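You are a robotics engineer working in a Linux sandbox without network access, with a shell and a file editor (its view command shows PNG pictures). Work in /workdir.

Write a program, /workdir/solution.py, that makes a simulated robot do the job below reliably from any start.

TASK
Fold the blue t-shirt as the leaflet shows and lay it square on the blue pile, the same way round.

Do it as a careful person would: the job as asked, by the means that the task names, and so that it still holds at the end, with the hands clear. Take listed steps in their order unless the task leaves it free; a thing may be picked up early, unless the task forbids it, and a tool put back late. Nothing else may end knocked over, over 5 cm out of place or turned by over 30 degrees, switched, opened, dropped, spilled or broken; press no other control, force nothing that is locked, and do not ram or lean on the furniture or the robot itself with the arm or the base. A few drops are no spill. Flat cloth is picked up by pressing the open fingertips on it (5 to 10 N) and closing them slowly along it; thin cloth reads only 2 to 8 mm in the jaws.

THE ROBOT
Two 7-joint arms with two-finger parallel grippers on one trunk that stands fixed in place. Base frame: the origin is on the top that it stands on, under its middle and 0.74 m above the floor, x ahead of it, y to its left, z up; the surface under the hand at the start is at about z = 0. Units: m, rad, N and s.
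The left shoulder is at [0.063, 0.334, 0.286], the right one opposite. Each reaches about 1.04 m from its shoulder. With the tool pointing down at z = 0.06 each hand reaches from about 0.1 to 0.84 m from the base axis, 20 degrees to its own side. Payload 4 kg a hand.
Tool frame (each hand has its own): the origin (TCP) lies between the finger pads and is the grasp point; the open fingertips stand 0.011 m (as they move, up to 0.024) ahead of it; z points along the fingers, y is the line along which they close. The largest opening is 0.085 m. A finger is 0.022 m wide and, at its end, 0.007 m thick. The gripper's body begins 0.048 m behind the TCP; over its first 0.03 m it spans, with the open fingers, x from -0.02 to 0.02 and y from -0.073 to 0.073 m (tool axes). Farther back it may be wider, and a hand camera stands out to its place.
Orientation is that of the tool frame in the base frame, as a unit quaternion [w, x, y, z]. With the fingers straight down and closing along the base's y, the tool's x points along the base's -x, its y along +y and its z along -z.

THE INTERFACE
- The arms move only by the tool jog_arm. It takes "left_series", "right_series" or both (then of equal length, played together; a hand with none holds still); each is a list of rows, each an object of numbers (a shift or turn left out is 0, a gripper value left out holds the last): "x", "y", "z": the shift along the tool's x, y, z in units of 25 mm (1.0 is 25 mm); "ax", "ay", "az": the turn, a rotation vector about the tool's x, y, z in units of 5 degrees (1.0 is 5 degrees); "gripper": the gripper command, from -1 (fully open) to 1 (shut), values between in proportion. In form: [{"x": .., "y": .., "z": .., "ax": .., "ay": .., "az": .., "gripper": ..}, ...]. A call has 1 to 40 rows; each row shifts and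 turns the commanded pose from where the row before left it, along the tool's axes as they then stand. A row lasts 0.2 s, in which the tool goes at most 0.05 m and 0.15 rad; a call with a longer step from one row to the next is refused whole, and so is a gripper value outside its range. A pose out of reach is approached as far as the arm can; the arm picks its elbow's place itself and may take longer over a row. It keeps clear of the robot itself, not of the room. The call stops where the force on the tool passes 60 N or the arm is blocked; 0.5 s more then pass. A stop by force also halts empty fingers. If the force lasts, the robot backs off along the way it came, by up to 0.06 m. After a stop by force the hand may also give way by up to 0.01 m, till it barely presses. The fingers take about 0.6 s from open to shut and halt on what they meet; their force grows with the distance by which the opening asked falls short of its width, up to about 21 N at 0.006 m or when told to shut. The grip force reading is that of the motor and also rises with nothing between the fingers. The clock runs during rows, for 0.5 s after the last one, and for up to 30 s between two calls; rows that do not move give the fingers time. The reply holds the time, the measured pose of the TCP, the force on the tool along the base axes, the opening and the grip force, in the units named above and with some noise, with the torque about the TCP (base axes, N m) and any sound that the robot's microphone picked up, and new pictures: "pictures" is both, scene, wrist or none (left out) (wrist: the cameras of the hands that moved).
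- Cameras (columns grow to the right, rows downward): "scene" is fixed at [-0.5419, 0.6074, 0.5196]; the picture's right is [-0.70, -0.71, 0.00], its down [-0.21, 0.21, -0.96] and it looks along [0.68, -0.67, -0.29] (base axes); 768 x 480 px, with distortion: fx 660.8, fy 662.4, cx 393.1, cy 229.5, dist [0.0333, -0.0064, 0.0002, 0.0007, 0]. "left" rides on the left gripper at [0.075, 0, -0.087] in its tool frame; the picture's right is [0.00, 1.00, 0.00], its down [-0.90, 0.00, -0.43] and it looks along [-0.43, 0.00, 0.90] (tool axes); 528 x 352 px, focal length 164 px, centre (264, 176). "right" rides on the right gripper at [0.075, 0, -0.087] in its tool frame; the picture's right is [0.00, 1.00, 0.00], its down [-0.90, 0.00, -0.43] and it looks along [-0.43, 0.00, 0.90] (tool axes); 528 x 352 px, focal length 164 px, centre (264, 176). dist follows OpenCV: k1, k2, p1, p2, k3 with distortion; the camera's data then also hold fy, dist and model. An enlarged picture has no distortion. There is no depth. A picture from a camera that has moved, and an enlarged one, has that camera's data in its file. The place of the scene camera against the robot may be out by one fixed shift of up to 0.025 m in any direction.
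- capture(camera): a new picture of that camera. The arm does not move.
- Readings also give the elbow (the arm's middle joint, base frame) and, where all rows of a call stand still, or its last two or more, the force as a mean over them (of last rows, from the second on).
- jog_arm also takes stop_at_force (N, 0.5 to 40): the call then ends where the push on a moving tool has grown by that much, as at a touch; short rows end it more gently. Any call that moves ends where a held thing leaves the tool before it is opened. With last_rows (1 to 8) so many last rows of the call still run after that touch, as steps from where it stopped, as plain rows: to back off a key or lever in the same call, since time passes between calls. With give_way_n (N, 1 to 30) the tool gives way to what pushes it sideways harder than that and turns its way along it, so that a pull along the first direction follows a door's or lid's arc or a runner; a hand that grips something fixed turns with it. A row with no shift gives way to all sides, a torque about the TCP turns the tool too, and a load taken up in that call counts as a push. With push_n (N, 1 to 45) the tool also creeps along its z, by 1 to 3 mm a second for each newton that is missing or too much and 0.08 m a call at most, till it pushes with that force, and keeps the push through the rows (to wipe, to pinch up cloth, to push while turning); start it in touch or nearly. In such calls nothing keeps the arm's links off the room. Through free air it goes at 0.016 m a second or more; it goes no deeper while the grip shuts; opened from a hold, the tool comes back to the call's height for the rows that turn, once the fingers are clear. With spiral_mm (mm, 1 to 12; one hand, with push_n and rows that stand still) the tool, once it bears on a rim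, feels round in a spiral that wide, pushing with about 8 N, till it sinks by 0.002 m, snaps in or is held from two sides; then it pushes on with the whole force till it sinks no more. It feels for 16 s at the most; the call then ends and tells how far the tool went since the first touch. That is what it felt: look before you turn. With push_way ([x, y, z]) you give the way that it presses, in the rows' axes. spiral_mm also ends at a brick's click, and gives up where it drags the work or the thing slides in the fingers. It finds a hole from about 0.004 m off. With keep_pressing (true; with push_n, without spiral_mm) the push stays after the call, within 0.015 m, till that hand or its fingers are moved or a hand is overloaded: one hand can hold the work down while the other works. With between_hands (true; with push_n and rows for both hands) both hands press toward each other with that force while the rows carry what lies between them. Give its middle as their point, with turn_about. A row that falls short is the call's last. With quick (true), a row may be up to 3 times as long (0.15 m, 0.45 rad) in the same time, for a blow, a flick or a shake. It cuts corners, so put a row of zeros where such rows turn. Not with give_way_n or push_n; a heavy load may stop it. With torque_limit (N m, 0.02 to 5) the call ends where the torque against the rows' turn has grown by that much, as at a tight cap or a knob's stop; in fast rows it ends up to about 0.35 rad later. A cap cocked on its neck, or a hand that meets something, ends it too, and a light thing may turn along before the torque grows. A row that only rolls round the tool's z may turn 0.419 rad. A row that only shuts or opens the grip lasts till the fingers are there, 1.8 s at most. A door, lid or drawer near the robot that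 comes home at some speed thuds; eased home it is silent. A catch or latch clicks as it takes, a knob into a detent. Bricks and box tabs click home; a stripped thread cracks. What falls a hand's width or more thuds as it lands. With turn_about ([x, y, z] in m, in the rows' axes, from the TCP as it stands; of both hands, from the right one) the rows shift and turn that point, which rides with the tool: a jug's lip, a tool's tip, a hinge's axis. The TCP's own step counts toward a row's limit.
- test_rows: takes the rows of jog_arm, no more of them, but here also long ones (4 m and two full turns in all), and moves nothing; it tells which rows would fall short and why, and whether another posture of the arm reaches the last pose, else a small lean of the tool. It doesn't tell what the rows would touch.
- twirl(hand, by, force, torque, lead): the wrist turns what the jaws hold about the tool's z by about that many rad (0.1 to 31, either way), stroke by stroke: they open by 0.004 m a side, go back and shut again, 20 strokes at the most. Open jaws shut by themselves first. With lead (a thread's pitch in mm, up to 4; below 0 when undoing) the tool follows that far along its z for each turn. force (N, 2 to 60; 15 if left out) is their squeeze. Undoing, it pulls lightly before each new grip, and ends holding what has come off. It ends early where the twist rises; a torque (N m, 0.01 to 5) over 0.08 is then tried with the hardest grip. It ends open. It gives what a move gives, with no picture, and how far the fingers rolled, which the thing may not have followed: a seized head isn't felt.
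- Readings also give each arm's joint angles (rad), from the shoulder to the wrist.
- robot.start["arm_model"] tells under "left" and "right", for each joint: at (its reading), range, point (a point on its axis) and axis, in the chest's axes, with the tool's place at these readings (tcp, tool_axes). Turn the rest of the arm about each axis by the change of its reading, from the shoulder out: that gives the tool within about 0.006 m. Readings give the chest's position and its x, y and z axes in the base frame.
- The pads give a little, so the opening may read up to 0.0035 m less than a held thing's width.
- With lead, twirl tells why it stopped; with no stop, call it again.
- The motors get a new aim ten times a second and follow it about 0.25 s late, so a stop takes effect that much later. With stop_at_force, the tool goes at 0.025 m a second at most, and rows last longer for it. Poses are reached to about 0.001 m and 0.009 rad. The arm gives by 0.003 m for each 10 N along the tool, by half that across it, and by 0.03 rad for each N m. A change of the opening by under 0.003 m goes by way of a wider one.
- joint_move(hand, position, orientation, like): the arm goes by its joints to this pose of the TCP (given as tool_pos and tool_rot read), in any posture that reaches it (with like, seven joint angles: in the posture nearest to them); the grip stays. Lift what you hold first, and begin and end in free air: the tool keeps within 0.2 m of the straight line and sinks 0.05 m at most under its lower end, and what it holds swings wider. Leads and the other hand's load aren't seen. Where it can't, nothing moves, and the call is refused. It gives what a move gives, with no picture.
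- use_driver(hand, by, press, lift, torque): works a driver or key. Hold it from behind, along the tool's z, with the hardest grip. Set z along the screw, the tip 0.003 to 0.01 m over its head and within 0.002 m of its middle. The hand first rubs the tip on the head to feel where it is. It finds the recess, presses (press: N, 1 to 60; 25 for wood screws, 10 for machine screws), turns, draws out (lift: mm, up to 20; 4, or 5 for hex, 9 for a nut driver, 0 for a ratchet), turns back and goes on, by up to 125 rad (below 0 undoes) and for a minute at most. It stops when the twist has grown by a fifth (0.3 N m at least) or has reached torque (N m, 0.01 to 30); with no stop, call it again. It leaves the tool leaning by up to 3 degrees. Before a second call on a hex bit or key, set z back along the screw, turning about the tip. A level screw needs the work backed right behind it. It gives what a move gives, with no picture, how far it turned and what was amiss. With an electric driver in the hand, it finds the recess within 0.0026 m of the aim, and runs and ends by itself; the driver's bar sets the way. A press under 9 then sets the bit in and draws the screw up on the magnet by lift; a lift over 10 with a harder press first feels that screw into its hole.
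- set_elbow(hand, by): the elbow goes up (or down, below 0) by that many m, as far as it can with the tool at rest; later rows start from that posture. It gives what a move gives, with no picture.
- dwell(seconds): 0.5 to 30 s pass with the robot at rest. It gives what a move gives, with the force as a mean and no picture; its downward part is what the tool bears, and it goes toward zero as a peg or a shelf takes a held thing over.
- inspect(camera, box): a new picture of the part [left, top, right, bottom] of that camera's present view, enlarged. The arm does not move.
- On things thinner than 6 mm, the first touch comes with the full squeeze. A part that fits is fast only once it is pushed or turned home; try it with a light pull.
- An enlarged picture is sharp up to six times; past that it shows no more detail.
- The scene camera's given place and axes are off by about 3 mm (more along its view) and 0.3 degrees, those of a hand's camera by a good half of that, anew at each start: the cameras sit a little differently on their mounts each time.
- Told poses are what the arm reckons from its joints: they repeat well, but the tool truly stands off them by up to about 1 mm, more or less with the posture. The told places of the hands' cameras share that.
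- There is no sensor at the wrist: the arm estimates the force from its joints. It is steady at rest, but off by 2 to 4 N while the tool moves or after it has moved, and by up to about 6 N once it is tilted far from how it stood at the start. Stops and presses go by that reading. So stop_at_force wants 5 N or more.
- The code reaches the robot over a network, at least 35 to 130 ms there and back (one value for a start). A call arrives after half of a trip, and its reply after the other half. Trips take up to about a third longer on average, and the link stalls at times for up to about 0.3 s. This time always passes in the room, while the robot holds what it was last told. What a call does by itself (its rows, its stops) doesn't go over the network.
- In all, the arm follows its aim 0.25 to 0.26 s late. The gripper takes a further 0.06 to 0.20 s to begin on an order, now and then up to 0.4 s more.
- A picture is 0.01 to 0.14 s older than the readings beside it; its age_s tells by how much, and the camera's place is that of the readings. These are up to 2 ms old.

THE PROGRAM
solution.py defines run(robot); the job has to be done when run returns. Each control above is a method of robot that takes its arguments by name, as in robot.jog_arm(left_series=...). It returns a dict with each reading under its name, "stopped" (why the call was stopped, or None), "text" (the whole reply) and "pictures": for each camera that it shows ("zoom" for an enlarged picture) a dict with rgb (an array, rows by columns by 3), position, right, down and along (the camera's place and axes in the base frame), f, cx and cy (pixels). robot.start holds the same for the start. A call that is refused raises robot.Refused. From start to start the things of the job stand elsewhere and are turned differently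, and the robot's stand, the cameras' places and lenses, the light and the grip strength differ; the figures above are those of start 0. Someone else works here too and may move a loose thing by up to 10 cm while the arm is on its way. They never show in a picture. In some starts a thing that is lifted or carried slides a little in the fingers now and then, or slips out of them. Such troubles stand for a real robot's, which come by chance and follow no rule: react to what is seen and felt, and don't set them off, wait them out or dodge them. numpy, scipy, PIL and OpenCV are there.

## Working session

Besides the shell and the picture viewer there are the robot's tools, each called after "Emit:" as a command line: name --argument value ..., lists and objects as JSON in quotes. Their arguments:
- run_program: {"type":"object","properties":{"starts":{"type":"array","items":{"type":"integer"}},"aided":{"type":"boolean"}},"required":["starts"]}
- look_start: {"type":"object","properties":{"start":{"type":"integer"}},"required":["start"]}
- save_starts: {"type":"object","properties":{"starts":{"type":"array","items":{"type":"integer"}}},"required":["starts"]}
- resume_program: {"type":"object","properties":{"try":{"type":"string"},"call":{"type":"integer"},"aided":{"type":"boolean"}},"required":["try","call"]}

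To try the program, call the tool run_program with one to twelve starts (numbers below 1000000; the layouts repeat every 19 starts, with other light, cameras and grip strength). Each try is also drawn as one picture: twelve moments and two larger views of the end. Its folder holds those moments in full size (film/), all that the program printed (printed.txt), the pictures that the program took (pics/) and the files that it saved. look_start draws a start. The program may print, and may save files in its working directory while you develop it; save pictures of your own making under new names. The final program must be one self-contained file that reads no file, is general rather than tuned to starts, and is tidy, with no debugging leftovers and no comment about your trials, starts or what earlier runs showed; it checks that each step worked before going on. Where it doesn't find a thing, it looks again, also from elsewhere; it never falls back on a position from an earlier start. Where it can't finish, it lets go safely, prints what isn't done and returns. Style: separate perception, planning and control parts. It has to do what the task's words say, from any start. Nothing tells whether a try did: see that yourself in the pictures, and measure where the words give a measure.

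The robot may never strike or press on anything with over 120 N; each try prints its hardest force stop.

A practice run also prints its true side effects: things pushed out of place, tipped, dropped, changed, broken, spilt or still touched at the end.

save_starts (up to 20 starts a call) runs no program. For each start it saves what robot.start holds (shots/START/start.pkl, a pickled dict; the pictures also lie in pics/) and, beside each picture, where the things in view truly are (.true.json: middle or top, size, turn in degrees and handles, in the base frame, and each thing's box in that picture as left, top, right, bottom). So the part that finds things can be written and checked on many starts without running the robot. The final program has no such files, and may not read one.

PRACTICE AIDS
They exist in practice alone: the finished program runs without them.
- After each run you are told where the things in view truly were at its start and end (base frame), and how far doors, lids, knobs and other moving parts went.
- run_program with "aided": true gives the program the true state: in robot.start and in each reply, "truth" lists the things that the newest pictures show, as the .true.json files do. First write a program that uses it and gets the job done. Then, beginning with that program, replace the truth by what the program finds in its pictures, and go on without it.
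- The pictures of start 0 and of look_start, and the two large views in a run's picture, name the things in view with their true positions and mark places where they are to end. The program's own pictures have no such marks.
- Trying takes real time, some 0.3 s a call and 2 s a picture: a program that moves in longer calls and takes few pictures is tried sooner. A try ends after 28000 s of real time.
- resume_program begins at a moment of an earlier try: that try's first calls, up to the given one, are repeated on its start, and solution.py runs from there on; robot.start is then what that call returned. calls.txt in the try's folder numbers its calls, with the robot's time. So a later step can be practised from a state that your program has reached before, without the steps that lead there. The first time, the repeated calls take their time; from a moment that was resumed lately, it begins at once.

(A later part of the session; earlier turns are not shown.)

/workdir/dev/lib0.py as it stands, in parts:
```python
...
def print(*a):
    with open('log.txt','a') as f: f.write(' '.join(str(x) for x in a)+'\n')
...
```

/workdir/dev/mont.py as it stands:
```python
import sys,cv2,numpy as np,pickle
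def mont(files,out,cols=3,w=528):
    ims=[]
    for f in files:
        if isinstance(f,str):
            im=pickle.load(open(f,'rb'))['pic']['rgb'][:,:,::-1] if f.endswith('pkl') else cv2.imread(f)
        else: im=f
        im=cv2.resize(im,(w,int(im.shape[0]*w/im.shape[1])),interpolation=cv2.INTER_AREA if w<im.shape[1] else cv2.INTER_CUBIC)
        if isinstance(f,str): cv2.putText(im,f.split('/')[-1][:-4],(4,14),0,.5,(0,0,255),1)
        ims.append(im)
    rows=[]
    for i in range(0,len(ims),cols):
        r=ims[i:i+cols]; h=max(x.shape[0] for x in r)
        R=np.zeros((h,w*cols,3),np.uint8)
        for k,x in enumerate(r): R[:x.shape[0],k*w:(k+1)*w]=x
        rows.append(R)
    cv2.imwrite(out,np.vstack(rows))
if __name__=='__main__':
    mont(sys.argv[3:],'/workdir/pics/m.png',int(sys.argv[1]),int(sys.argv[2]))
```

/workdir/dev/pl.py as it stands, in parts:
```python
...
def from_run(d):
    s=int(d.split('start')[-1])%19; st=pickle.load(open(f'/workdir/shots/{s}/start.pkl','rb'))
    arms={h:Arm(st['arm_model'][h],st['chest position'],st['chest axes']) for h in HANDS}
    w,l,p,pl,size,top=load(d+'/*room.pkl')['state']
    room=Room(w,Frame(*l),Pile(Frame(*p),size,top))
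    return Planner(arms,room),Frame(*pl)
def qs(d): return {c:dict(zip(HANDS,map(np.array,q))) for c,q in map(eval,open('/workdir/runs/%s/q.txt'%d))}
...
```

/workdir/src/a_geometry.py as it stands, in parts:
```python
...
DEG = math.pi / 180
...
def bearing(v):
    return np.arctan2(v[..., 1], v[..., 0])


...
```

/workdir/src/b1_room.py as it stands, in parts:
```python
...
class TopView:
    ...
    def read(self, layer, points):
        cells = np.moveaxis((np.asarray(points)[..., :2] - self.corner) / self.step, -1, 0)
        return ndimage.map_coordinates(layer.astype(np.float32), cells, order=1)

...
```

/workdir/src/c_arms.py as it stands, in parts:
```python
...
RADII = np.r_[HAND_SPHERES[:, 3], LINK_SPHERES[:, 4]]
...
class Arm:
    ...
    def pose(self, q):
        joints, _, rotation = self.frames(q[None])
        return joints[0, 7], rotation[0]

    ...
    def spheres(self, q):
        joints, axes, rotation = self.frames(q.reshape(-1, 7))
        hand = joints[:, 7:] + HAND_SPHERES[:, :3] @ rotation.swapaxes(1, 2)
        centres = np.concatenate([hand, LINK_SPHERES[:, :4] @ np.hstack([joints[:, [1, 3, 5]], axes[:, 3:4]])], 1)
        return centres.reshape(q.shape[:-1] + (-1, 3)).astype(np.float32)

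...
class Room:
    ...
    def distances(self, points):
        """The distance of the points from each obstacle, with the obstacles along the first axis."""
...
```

```bash
cd /workdir && for d in runs/030_* runs/032_*; do s=${d##*start}; echo "$s L$((s%19)) $(grep ' wall ' $d/log.txt | sed 's/.*wall//' | tr -d '\n')"; done; ls runs/032_start75/film | tail -3; python - <<'E'
exec(open('dev/pl.py').read())
for d,cs in (('032_start75',((145,'right'),(162,'left'))),('032_start81',((309,'left'),(328,'left'))),('032_start89',((18,'left'),))):
    P,_=from_run(d); Q=qs(d)
    for c,h in cs:
        C=P.arms[h].spheres(Q[c][h]); D=P.room.distances(C)-RADII
        print(d[-2:],c,h,[(int(k),C[k].astype(float).round(3).tolist(),int(D[0 if c!=162 else 1][k]*1000)) for k in np.argsort(D[0 if c!=162 else 1])[:4]], 'yaw',round(bearing(P.arms[h].pose(Q[c][h])[1][:,0])/DEG))
E
```

```text
57 L0  394.165 [1.0, 0.007] 0.588 162.539 [0.007, -1.0] 0.88
58 L1  238.643 [0.707, 0.707] 0.458 182.554 [0.707, -0.707] 1.018
59 L2  469.815 [0.702, 0.712] 0.461 256.629 [0.712, -0.702] 1.01
60 L3  384.729 [1.0, 0.014] 0.594 137.111 [0.014, -1.0] 0.88
61 L4  364.151 [0.679, 0.734] 0.448 140.427 [0.734, -0.679] 1.016
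63 L6  448.233 [0.679, 0.734] 0.444 138.053 [0.734, -0.679] 1.012
64 L7  318.977 [1.0, 0.0] 0.666 139.155 [0.0, -1.0] 0.826
65 L8  243.303 [0.7, 0.714] 0.44 141.595 [0.714, -0.7] 1.006
67 L10  550.284 [1.0, 0.001] 0.588 158.378 [0.001, -1.0] 0.876
68 L11  656.179 [1.0, 0.001] 0.589 91.438 [0.001, -1.0] 0.875
69 L12  389.213 [0.679, 0.734] 0.445 142.879 [0.734, -0.679] 1.009
71 L14  358.076 [0.698, 0.716] 0.457 181.799 [0.716, -0.698] 1.016
72 L15  443.937 [0.682, 0.731] 0.453 262.114 [0.731, -0.682] 1.011
73 L16  408.809 [0.698, 0.717] 0.458 143.624 [0.717, -0.698] 1.015
74 L17  378.726 [0.699, 0.715] 0.458 307.645 [0.715, -0.699] 1.01
75 L18  332.334 [0.702, 0.712] 0.465 140.217 [0.712, -0.702] 1.016
76 L0  426.731 [1.0, 0.012] 0.593 119.845 [0.012, -1.0] 0.88
79 L3  412.158 [1.0, 0.01] 0.591 112.448 [0.01, -1.0] 0.884
81 L5  425.019 [0.694, 0.72] 0.455 188.347 [0.72, -0.694] 1.013
84 L8  205.012 [0.702, 0.712] 0.457 116.931 [0.712, -0.702] 0.984
85 L9  302.217 [0.694, 0.72] 0.457 217.361 [0.72, -0.694] 1.018
86 L10  544.972 [1.0, 0.004] 0.589 190.71 [0.004, -1.0] 0.87
89 L13  279.68 [0.672, 0.741] 0.449 182.597 [0.741, -0.672] 1.008
90 L14  362.257 [0.683, 0.73] 0.446 168.962 [0.73, -0.683] 1.015
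09_331s.png
10_374s.png
11_435s.png
75 145 right [(1, [0.072, 0.038, 0.073], 9), (3, [0.094, 0.028, 0.11], 13), (0, [0.049, 0.05, 0.038], 13), (7, [0.047, 0.057, 0.154], 20)] yaw 35
75 162 left [(13, [0.401, 0.162, 0.396], 10), (4, [0.422, 0.187, 0.151], 13), (12, [0.398, 0.16, 0.346], 26), (9, [0.451, 0.133, 0.24], 28)] yaw -46
81 309 left [(3, [-0.001, -0.071, 0.137], 16), (0, [0.047, -0.054, 0.067], 16), (1, [0.022, -0.062, 0.1], 17), (7, [0.046, -0.047, 0.183], 21)] yaw -90
81 328 left [(3, [-0.003, -0.069, 0.137], 14), (0, [0.046, -0.054, 0.067], 15), (1, [0.021, -0.061, 0.101], 16), (7, [0.045, -0.046, 0.183], 20)] yaw -92
89 18 left [(1, [0.031, -0.058, 0.062], 5), (3, [0.005, -0.058, 0.098], 9), (7, [0.055, -0.039, 0.143], 10), (5, [0.048, -0.074, 0.142], 13)] yaw -101
```

```bash
cd /workdir && wc -l src/* dev/*.py
```

```text
   122 src/a_geometry.py
   185 src/b1_room.py
   178 src/b2_shirt.py
   243 src/c_arms.py
   508 src/d_strokes.py
   264 src/e_control.py
   226 src/f_job.py
    10 dev/build.py
   114 dev/core0.py
    22 dev/e1.py
    40 dev/e2.py
   112 dev/e3.py
    11 dev/e4.py
    14 dev/e5.py
    22 dev/e6.py
    13 dev/e7.py
    27 dev/e8.py
    33 dev/e9.py
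     5 dev/ed.py
    42 dev/ex.py
    36 dev/fake.py
    17 dev/fin.py
     8 dev/gp.py
    47 dev/kin.py
    32 dev/lay.py
    69 dev/lib0.py
    36 dev/mk_dry.py
    13 dev/mkx.py
    19 dev/mont.py
    77 dev/pl.py
    55 dev/shim.py
    23 dev/sum.py
    13 dev/t1.py
     6 dev/t10.py
    15 dev/t11.py
    13 dev/t12.py
     7 dev/t13.py
    15 dev/t14.py
    16 dev/t2.py
    23 dev/t3.py
    12 dev/t4.py
    13 dev/t5.py
     8 dev/t6.py
    22 dev/t7.py
    12 dev/t8.py
     8 dev/t9.py
    10 dev/tm.py
    28 dev/top.py
    11 dev/tv.py
    28 dev/v.py
    31 dev/x_dry.py
    12 dev/x_jm.py
     9 dev/x_survey.py
     9 dev/x_t1.py
     2 dev/x_to.py
    11 dev/x_tr.py
    15 dev/x_truthhem.py
    21 dev/x_v1.py
    17 dev/x_v2.py
     3 dev/x_var.py
  3013 total
```

```bash
cd /workdir && cat src/a_geometry.py src/b1_room.py
```

```text
"""Fold a crumpled t-shirt as the leaflet shows and lay it square on the pile.

Perception turns hand-camera pictures into top views of the table and finds the walls, the leaflet, the pile and the
shirt in them. Planning fits two-handed strokes to the arms and the room. Control plays them. The job at the end of the
file takes the leaflet's steps in turn and looks at the result of each.

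Units are m, rad and s, in the base frame. A place on the shirt is (s, w): s runs from the hem to the collar and w across,
from the middle line.
"""
import contextlib
import functools
import heapq
import itertools
import math
from dataclasses import dataclass, field

import cv2
import numpy as np
from scipy import ndimage
from scipy.spatial import cKDTree
from scipy.spatial.transform import Rotation

# ======================================================================================================================
# Geometry
# ======================================================================================================================

HANDS = ('left', 'right')
OTHER = {'left': 'right', 'right': 'left'}
DEG = math.pi / 180
UP = np.array([0., 0., 1.])


def length(v):
    return np.sqrt(np.einsum('...i,...i', v, v))


def unit(v):
    v = np.asarray(v, float)
    return v / np.maximum(length(v), 1e-9)[..., None]


def heading(angle):
    return np.stack([np.cos(angle), np.sin(angle)], -1)


def bearing(v):
    return np.arctan2(v[..., 1], v[..., 0])


def left_of(v):
    return np.stack([-v[..., 1], v[..., 0]], -1)


def wrap(angle, period=2 * math.pi):
    return (angle + period / 2) % period - period / 2


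def raised(xy, z):
    """Points of the table plane, put at height z."""
    xy = np.asarray(xy, float)
    return np.stack(np.broadcast_arrays(xy[..., 0], xy[..., 1], z), -1)


def turn(vector):
    """Rotation matrices of rotation vectors."""
    vector = np.asarray(vector, float)
    return Rotation.from_rotvec(vector.reshape(-1, 3)).as_matrix().reshape(vector.shape + (3,))


def tool_frame(yaw, lean=(0., 0.)):
    """Fingers down, the camera on the side `yaw`, the wrist leant over by the angle and toward the side of `lean`."""
    side = heading(yaw)
    x, y = raised(side, 0.), raised(-left_of(side), 0.)
    return turn(raised(left_of(np.asarray(lean, float)), 0.)) @ np.stack([x, y, np.broadcast_to(-UP, x.shape)], -1)


@dataclass
class Frame:
    """Axes in the table plane."""
    origin: np.ndarray
    angle: float

    @property
    def along(self):
        return heading(self.angle)

    @property
    def across(self):
        return left_of(self.along)

    def world(self, local):
        local = np.asarray(local, float)
        return self.origin + local[..., :1] * self.along + local[..., 1:2] * self.across

    def local(self, world):
        offset = np.asarray(world, float)[..., :2] - self.origin
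        return np.stack([(offset * self.along).sum(-1), (offset * self.across).sum(-1)], -1)


def area(ring):
    """The area of a closed polygon, positive if it runs counter-clockwise."""
    return (left_of(ring) * np.roll(ring, -1, 0)).sum() / 2


def resampled(ring, step):
    """Evenly spaced points on a closed polygon."""
    ring = np.vstack([ring, ring[:1]])
    run = np.r_[0, np.cumsum(length(np.diff(ring, axis=0)))]
    marks = np.linspace(0, run[-1], max(int(run[-1] / step), 8), endpoint=False)
    return np.stack([np.interp(marks, run, ring[:, k]) for k in (0, 1)], -1)


HALF_SHIRT = np.array([(0, .155), (.255, .155), (.24, .18), (.296, .225), (.385, .14), (.416, .056), (.432, .044), (.426, .02)])
SHIRT = np.vstack([HALF_SHIRT * (1, -1), HALF_SHIRT[::-1]])
SHIRT_SPOTS = np.vstack([resampled(SHIRT, .05), list(itertools.product(np.arange(.06, .4, .075), (-.08, 0, .08)))])
SHIRT_LENGTH, HEM_WIDTH, COLLAR_WIDTH, NECK_TO_SUN = .432, .31, .09, .11
# Half the width of the folded shirt.
HALF_WIDTH = .094
LEAFLET_SIZE = (.193, .42, .265)
LEAFLET_LEAN = 28 * DEG


# ======================================================================================================================
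# Perception: pictures and the room
# ======================================================================================================================

# The blue figures on the leaflet's card: from where to where up the card, and from where to where to its left.
LEAFLET_FIGURES = ((.146, .231, .12, .176), (.2, .226, .106, .192), (.146, .231, .03, .067), (.189, .231, -.07, -.034),
                   (.172, .231, -.17, -.134))
SUN_RADIUS = .022


def project(picture, points):
    offset = np.asarray(points, float) - picture['position']
    depth = np.maximum(offset @ picture['along'], 1e-4)
    return np.stack([picture['cx'] + picture['f'] * (offset @ picture['right']) / depth,
                     picture['cy'] + picture['f'] * (offset @ picture['down']) / depth], -1)


def sample(picture, layer, points):
    """A layer of a picture, read at a 2-D array of points of the room; zero outside the picture."""
    pixels = np.clip(project(picture, points) - .5, -9, 9999).astype(np.float32)
    return cv2.remap(layer, pixels[..., 0], pixels[..., 1], cv2.INTER_LINEAR)


def colour_layers(picture):
    """How blue and how bright each pixel is against the table's white, and a layer of ones."""
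    rgb = cv2.GaussianBlur(picture['rgb'].astype(np.float32), (0, 0), .6)
    palest = rgb.min(-1)
    white = np.median(rgb[palest >= np.percentile(palest, 85)], axis=0)
    rgb *= np.clip(white.mean() / white, .85, 1.18)
    red, blue = rgb[..., 0], rgb[..., 2]
    return np.dstack([(blue - red) / (blue + red + 12), rgb.mean(-1) / white.mean(), np.ones_like(red)])


class TopView:
    """A picture laid flat on a level plane, as a square of half width `reach` round `centre`."""

    def __init__(self, picture, centre, reach, height=.004, step=.0015):
        self.picture, self.height, self.step = picture, height, step
        self.corner = np.asarray(centre, float) - reach
        count = int(2 * reach / step) + 1
        self.points = self.corner + step * np.stack(np.indices((count, count)), -1)
        self.blue, self.light, seen = cv2.split(sample(picture, colour_layers(picture), raised(self.points, height)))
        self.yellow = self.blue < -.33
        self.cloth = (self.blue > .17) & (self.light > .06)
        self.seen = seen > .999
        self.known = self.seen & ~ndimage.binary_dilation(~self.cloth & (self.light < .36), iterations=2)

    def read(self, layer, points):
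        cells = np.moveaxis((np.asarray(points)[..., :2] - self.corner) / self.step, -1, 0)
        return ndimage.map_coordinates(layer.astype(np.float32), cells, order=1)

    def rings(self, mask, least_area):
        """The counter-clockwise outlines of a mask's patches."""
        found = cv2.findContours(mask.astype(np.uint8), cv2.RETR_EXTERNAL, cv2.CHAIN_APPROX_NONE)[0]
        rings = [self.corner + self.step * ring[:, 0, ::-1] for ring in found]
        return [ring if area(ring) > 0 else ring[::-1] for ring in rings if abs(area(ring)) > least_area]

    def inside(self, ring):
        cells = np.round((ring - self.corner) / self.step).astype(np.int32)[:, ::-1]
        return cv2.fillPoly(np.zeros(self.cloth.shape, np.uint8), [cells], 1) > 0

    def garments(self):
        return self.rings(ndimage.binary_closing(self.cloth | self.yellow, iterations=2), .008)

    def find_print(self, region):
        """The share of the printed sun that shows in a region, and the frame at the sun that points to the collar."""
        labels, count = ndimage.label(ndimage.binary_opening(self.yellow & region, iterations=2))
        if not count:
            return 0., None
        yellow = self.points[labels == 1 + np.argmax(np.bincount(labels.ravel())[1:])]
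        sun, showing = yellow.mean(0), len(yellow) * self.step ** 2 / (math.pi * SUN_RADIUS ** 2)
        letters = self.points[ndimage.binary_erosion(region, iterations=3) & (self.blue < .25)]
        letters = letters[np.abs(length(letters - sun) - .062) < .023]
        if len(letters) * self.step ** 2 < 1e-4:
            return showing, None
        frame = Frame(sun, bearing(sun - letters.mean(0)))
        row = frame.local(letters)
        row = row[np.abs(row[:, 0] - np.median(row[:, 0])) < .018]
        if np.ptp(row[:, 1]) > .07:
            frame.angle -= np.polyfit(row[:, 1], row[:, 0], 1)[0]
        return showing, frame


@dataclass
class Pile:
    """Folded shirts: the frame's first axis points to the collar, and the size is along its axes."""
    frame: Frame
    size: np.ndarray
    top: float
    sun: np.ndarray = None


def box_round(ring, angle):
    """The frame and size of the smallest rectangle round an outline, with its first axis nearest to `angle`."""
    turned = cv2.minAreaRect(ring.astype(np.float32))[2] * DEG
    frame = Frame(np.zeros(2), angle + wrap(turned - angle, math.pi / 2))
    local = frame.local(ring)
    return Frame(frame.world((local.max(0) + local.min(0)) / 2), frame.angle), np.ptp(local, axis=0)


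def find_pile(picture, top=.06):
    """The most rectangular blue patch with a whole sun on it, taken to lie at the height `top`."""
    view = TopView(picture, picture['position'][:2], .6, top)
    piles = []
    for ring in view.garments():
        showing, printed = view.find_print(view.inside(ring))
        if not printed or not .5 < showing < 1.6:
            continue
        frame, size = box_round(ring, printed.angle)
        if size.min() > .15 and size.max() < .32 and area(ring) > .8 * size.prod():
            piles.append((area(ring) / size.prod(), Pile(frame, size, top, printed.origin)))
    return max(piles, key=lambda pile: pile[0])[1] if piles else None


def pile_height(sightings):
    """The height at which the rays to the pile's sun meet, from pairs of a picture and the pile found in it."""
    eyes = np.array([picture['position'] for picture, _ in sightings])
    rays = unit(np.array([raised(pile.sun, pile.top) for _, pile in sightings]) - eyes)
    across = np.eye(3) - rays[:, :, None] * rays[:, None]
    return np.linalg.solve(across.sum(0), (across @ eyes[..., None]).sum(0))[2, 0]


def find_leaflet(pictures):
    """The frame at the middle of the leaflet's front edge, facing its back, that best explains the blue figures."""
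    up, side = (grid.ravel() for grid in np.meshgrid(np.arange(.13, .255, .0125), np.arange(-.195, .21, .0125)))
    figure = np.any([(up > a) & (up < b) & (side > c) & (side < d) for a, b, c, d in LEAFLET_FIGURES], axis=0)
    card = np.stack([up * math.sin(LEAFLET_LEAN), side], -1)
    layers = []
    for picture in pictures:
        blue, light, _ = cv2.split(colour_layers(picture))
        layers.append(np.dstack([blue > .17, (np.abs(blue) < .17) & (light > .45)]).astype(np.float32))

    def scores(poses, every):
        frames = Frame(poses[:, None, :2], poses[:, 2:])
        points, inked = raised(frames.world(card[::every]), up[::every] * math.cos(LEAFLET_LEAN)), figure[::every]
        total = 0
        for picture, layer in zip(pictures, layers):
            blue, white = np.moveaxis(sample(picture, layer, points), -1, 0)
            total += (blue - white)[:, inked].mean(1) - 2 * blue[:, ~inked].mean(1)
        return total

    poses = np.array(list(itertools.product(np.arange(.15, .85, .02), np.arange(-.8, .6, .02), np.arange(-80, 81, 8) * DEG)))
    poses = poses[np.argsort(np.concatenate([scores(part, 5) for part in np.array_split(poses, 20)]))[-40:]]
    random = np.random.default_rng(0)
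    for spread in (.012, .008, .005, .003, .002):
        poses = np.vstack([poses, poses.repeat(12, 0) + random.normal(0, spread, (12 * len(poses), 3)) * (1, 1, 5)])
        found = scores(poses, 1)
        poses = poses[np.argsort(found)[-30:]]
    log('leaflet', poses[-1], found.max())  #D
    return Frame(poses[-1, :2], poses[-1, 2]) if found.max() > .8 else None


def find_walls(pictures, leaflet):
    """The table's edges behind the leaflet and past its far end, each as an outward normal and an offset."""
    points, slopes = [], []
    for picture in pictures:
        view = TopView(picture, (.3, -.2), .9, 0., .004)
        shade = np.log(ndimage.gaussian_filter(view.light, .8) + .02)
        slope = np.stack(np.gradient(shade), -1)
        plain = ndimage.binary_erosion(view.known & ~view.cloth, iterations=3) & (length(slope) > .008)
        eye, cells = leaflet.local(picture['position']), leaflet.local(view.points)
        share = cells[..., 0] / (cells[..., 0] - eye[0] + picture['position'][2] * math.tan(LEAFLET_LEAN))
        on_card = np.abs(cells[..., 1] + share * (eye[1] - cells[..., 1])) < LEAFLET_SIZE[1] / 2 + .015
        plain &= ~(on_card & (np.abs(share * picture['position'][2] / LEAFLET_SIZE[2] - .5) < .58))
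        points.append(view.points[plain])
        slopes.append(slope[plain] / np.maximum(length(slope[plain]), .025)[:, None])
    points, slopes = np.vstack(points), np.vstack(slopes)
    feet = leaflet.world([(back, side * LEAFLET_SIZE[1] / 2) for back in (0, LEAFLET_SIZE[0]) for side in (-1, 1)])

    def strongest_edge(angles):
        edges = []
        for normal in heading(angles):
            weights = np.maximum(np.abs(slopes @ normal) - 2 * np.abs(slopes @ left_of(normal)), 0)
            nearest = (feet @ normal).max() - .03
            votes, marks = np.histogram(points @ normal, np.arange(nearest, nearest + .3, .004), weights=weights)
            votes = ndimage.gaussian_filter1d(votes, 1.5)
            edges.append((votes.max(), normal, marks[votes.argmax()]))
        log('wall', *max(edges, key=lambda edge: edge[0]))  #D
        return max(edges, key=lambda edge: edge[0])[1:]

    back = strongest_edge(leaflet.angle + np.arange(-30, 30, .5) * DEG)
    far_end = np.sign(leaflet.origin @ left_of(back[0])) * math.pi / 2
    return [back, strongest_edge(bearing(back[0]) + far_end + np.zeros(1))]
```

```bash
cd /workdir && cat src/b2_shirt.py
```

```text
# ======================================================================================================================
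# Perception: the shirt
# ======================================================================================================================

OUTLINE_STEP = .003


class Cloth:
    """The shirt's outline in a top view."""

    def __init__(self, view, ring):
        self.view = view
        self.outline = resampled(ndimage.gaussian_filter1d(ring, 1.5, axis=0, mode='wrap'), OUTLINE_STEP)
        self.inward = left_of(unit(np.roll(self.outline, -3, 0) - np.roll(self.outline, 3, 0)))
        self.mask = view.inside(ring)
        self.middle = view.points[self.mask].mean(0)
        self.area = area(self.outline)
        self.sun_showing, self.print = view.find_print(self.mask)
        self.tree = cKDTree(self.outline)

    def edge(self, point, outward, width=.022, reach=.08):
        """The point of the line through `point` at which a finger coming in against `outward` first meets the cloth."""
        ahead, side = Frame(point, bearing(outward)).local(self.outline).T
        ahead = ahead[(np.abs(side) < width / 2) & (np.abs(ahead) < reach) & (self.inward @ outward < .3)]
        return point + outward * (ahead.max() if len(ahead) else 0.)

    def outermost(self, angle):
        return self.outline[np.argmax(self.outline @ heading(angle))]

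    def wrinkles(self, frame):
        """The share of the cloth along a frame's middle line that ridges and their shadows take up."""
        shade = np.log(self.view.light + .02)
        ridges = np.abs(ndimage.gaussian_filter(shade, 2) - ndimage.gaussian_filter(shade, 6)) > .05
        inner = ndimage.binary_erosion(self.mask, iterations=14) & (np.abs(frame.local(self.view.points)[..., 1]) < .11)
        return ridges[inner].sum() / max(inner.sum(), 1)

    def tips(self):
        """The outline's outermost points, each with the way from it into the cloth."""
        tips = []
        for tip in map(self.outermost, np.arange(0, 360, 10) * DEG):
            if all(length(tip - other) > .02 for other, _ in tips):
                near = self.view.points[self.mask & (length(self.view.points - tip) < .035)]
                inward = unit(near.mean(0) - tip)
                around = self.outline[length(self.outline - tip) < .02]
                tips.append((around[np.argmin(around @ inward)], inward))
        return tips


def shadow_of(view, corners):
    """The cells of a top view that a convex body with these corners hides."""
    eye = view.picture['position']
    flat = eye[:2] + (corners[:, :2] - eye[:2]) * ((eye[2] - view.height) / np.maximum(eye[2] - corners[:, 2], .02))[:, None]
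    return view.inside(cv2.convexHull(flat.astype(np.float32))[:, 0])


def find_cloth(picture, room):
    """The largest blue patch on the table that is neither the pile nor the leaflet."""
    view = TopView(picture, picture['position'][:2] - (.145, 0), .5)
    square = np.array(list(itertools.product((-.5, .5), repeat=2)))
    pile = room.pile.frame.world(square * (room.pile.size + .02))
    view.cloth &= ~shadow_of(view, np.vstack([raised(pile, 0.), raised(pile, room.pile.top)]))
    up, side = (square * (.14, LEAFLET_SIZE[1]) + (.19, 0)).T
    figures = raised(room.leaflet.world(np.stack([up * math.sin(LEAFLET_LEAN), side], -1)), up * math.cos(LEAFLET_LEAN))
    view.cloth &= ~shadow_of(view, figures)
    rings = view.garments()
    return Cloth(view, max(rings, key=area)) if rings else None


def shirt_outline(left=1., right=1.):
    """Points and inward normals of the shirt's outline without the sleeves, its sides folded in to the given half widths."""
    ring = resampled(np.clip(resampled(SHIRT, .002), (0, -right), (1, left)), .01)
    inward = left_of(unit(np.roll(ring, -1, 0) - np.roll(ring, 1, 0)))
    body = (np.abs(ring[:, 1]) < .115) | (ring[:, 0] < .21)
    return ring[body], inward[body]


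def fit_shirt(cloth, model, guesses=None):
    """The frame that lays a model outline on the cloth's outline, and how far each of its points stays off."""
    points, normals = model
    if guesses is None:
        guesses = [Frame(cloth.middle - SHIRT_LENGTH / 2 * heading(angle), angle) for angle in np.arange(0, 360, 20) * DEG]
    tree = cKDTree(np.hstack([cloth.outline, .02 * cloth.inward]))
    fits = []
    for frame in guesses:
        for tolerance in np.geomspace(.04, .008, 14):
            placed, facing = frame.world(points), frame.world(normals) - frame.origin
            misses, nearest = tree.query(np.hstack([placed, .02 * facing]))
            weights = 1 / (1 + (misses / tolerance) ** 2)
            slopes = np.column_stack([facing, (left_of(placed - frame.origin) * facing).sum(1)]) * weights[:, None]
            change = np.linalg.lstsq(slopes, ((cloth.outline[nearest] - placed) * facing).sum(1) * weights, rcond=None)[0]
            frame = Frame(frame.origin + change[:2], frame.angle + change[2])
        fits.append((np.minimum(misses, .025).mean(), frame, cloth.tree.query(frame.world(points))[0]))
    return min(fits, key=lambda fit: fit[0])[1:]


@dataclass
class Shirt:
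    """A shirt that lies more or less open. Its frame is at the middle of the hem and points to the middle of the collar."""
    cloth: Cloth
    frame: Frame
    length: float
    collar_width: float
    misses: np.ndarray

    @property
    def face_up(self):
        return self.cloth.sun_showing > .1

    @property
    def hem_corners(self):
        return [self.cloth.outermost(self.frame.angle + math.pi - side * 38 * DEG) for side in (-1, 1)]

    @property
    def hem_shows(self):
        """Whether the shirt is open enough to tell its hem."""
        return (self.cloth.area > .085 and np.median(self.misses) < (.025 if self.cloth.print else .012)
                and np.diff(self.frame.local(self.hem_corners)[:, 1])[0] > .16)

    def edge(self, s, w, outward):
        return self.frame.local(self.cloth.edge(self.frame.world((s, w)), outward, .006, .1))

    def width(self, s, half=HEM_WIDTH / 2):
        return self.edge(s, half, self.frame.across)[1] - self.edge(s, -half, -self.frame.across)[1]

    def unevenness(self):
        """How far the spread shirt's body and its top are from flat, each scaled so that a flat one stays under 1."""
        hem = max(abs(self.edge(0, w, -self.frame.along)[0]) for w in (-.12, 0, .12))
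        shoulder = min(self.edge(.4, w, self.frame.along)[0] for w in (-.085, .085))
        body = ((SHIRT_LENGTH - self.length) / .012, (HEM_WIDTH - min(map(self.width, (.03, .11, .19)))) / .025, hem / .014,
                self.cloth.wrinkles(self.frame) / .02)
        top = abs(self.collar_width - COLLAR_WIDTH) / .022, (self.length - shoulder - .02) / .014
        self.faults = np.array([body[0], top[0], body[1], body[2], top[1], body[3]])  #D
        return max(body), max(top)


def find_shirt(cloth, folded=(), guess=None):
    """Fits the shirt's shape to the cloth, with the sides `folded` taken to be folded in."""
    if cloth.print:
        guess = Frame(cloth.print.world((NECK_TO_SUN - SHIRT_LENGTH, 0)), cloth.print.angle)
    elif guess:
        guess = Frame(cloth.middle - SHIRT_LENGTH / 2 * guess.along, guess.angle)
    frame, misses = fit_shirt(cloth, shirt_outline(*(HALF_WIDTH if side in folded else 1. for side in (1, -1))), guess and [guess])
    peaks = np.array([cloth.outermost(frame.angle + side * 19 * DEG) for side in (1, -1)])
    neck = peaks.mean(0) - frame.origin
    if abs(neck @ frame.across) < .03:
        frame.angle = bearing(neck)
    hem = np.mean([cloth.edge(frame.world((0, w)), -frame.along, .006, .03) for w in (-.07, .07)], 0)
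    frame.origin = hem
    return Shirt(cloth, frame, frame.local(peaks.mean(0))[0], length(peaks[0] - peaks[1]), misses)


def find_on_pile(picture, pile, packet):
    """The frame of the folded shirt on the pile, and how far it juts out past the pile. None if its print does not show."""
    view = TopView(picture, pile.frame.origin, .25, pile.top + .015)
    ring = max(view.garments(), key=area, default=None)
    showing, printed = (0., None) if ring is None else view.find_print(view.inside(ring))
    if not printed or showing < .75:
        return None
    local = pile.frame.local(ring)
    beyond = np.array([local.max(0), -local.min(0)]) - pile.size / 2
    ahead = pile.frame.local(printed.origin)[0] + NECK_TO_SUN - packet.size[0] / 2
    aside = np.maximum(beyond[:, 1] - (packet.size[1] - pile.size[1]) / 2, 0) @ (1, -1)
    log('ONPILE', np.array([ahead, aside]), round(wrap(printed.angle - pile.frame.angle) / DEG), 'beyond', beyond, 'sun', showing)  #D
    return Frame(pile.frame.world((ahead, aside)), printed.angle), beyond.max()


def edge_shift(picture, cloth, edge, inward):
    """How far further in the cloth's edge lies, seen from close by; None if the cloth no longer lies as it did."""
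    view = TopView(picture, edge, .06, step=.001)
    was, now = cloth.view.read(cloth.mask, view.points)[view.known] > .5, (view.cloth | view.yellow)[view.known]
    depth, side = np.moveaxis(Frame(edge, bearing(inward)).local(view.points), -1, 0)
    met = depth[ndimage.binary_opening(view.cloth, iterations=2) & (np.abs(side) < .011) & (np.abs(depth) < .03)]
    log('hover agree', (was & now).sum() / was.sum(), (~was & ~now).sum() / (~was).sum(), met.min() if len(met) else None)  #D
    if (was & now).sum() < .45 * was.sum() or (~was & ~now).sum() < .35 * (~was).sum():
        return None
    return float(np.clip(met.min(), -.012, .012)) if len(met) else 0.
```

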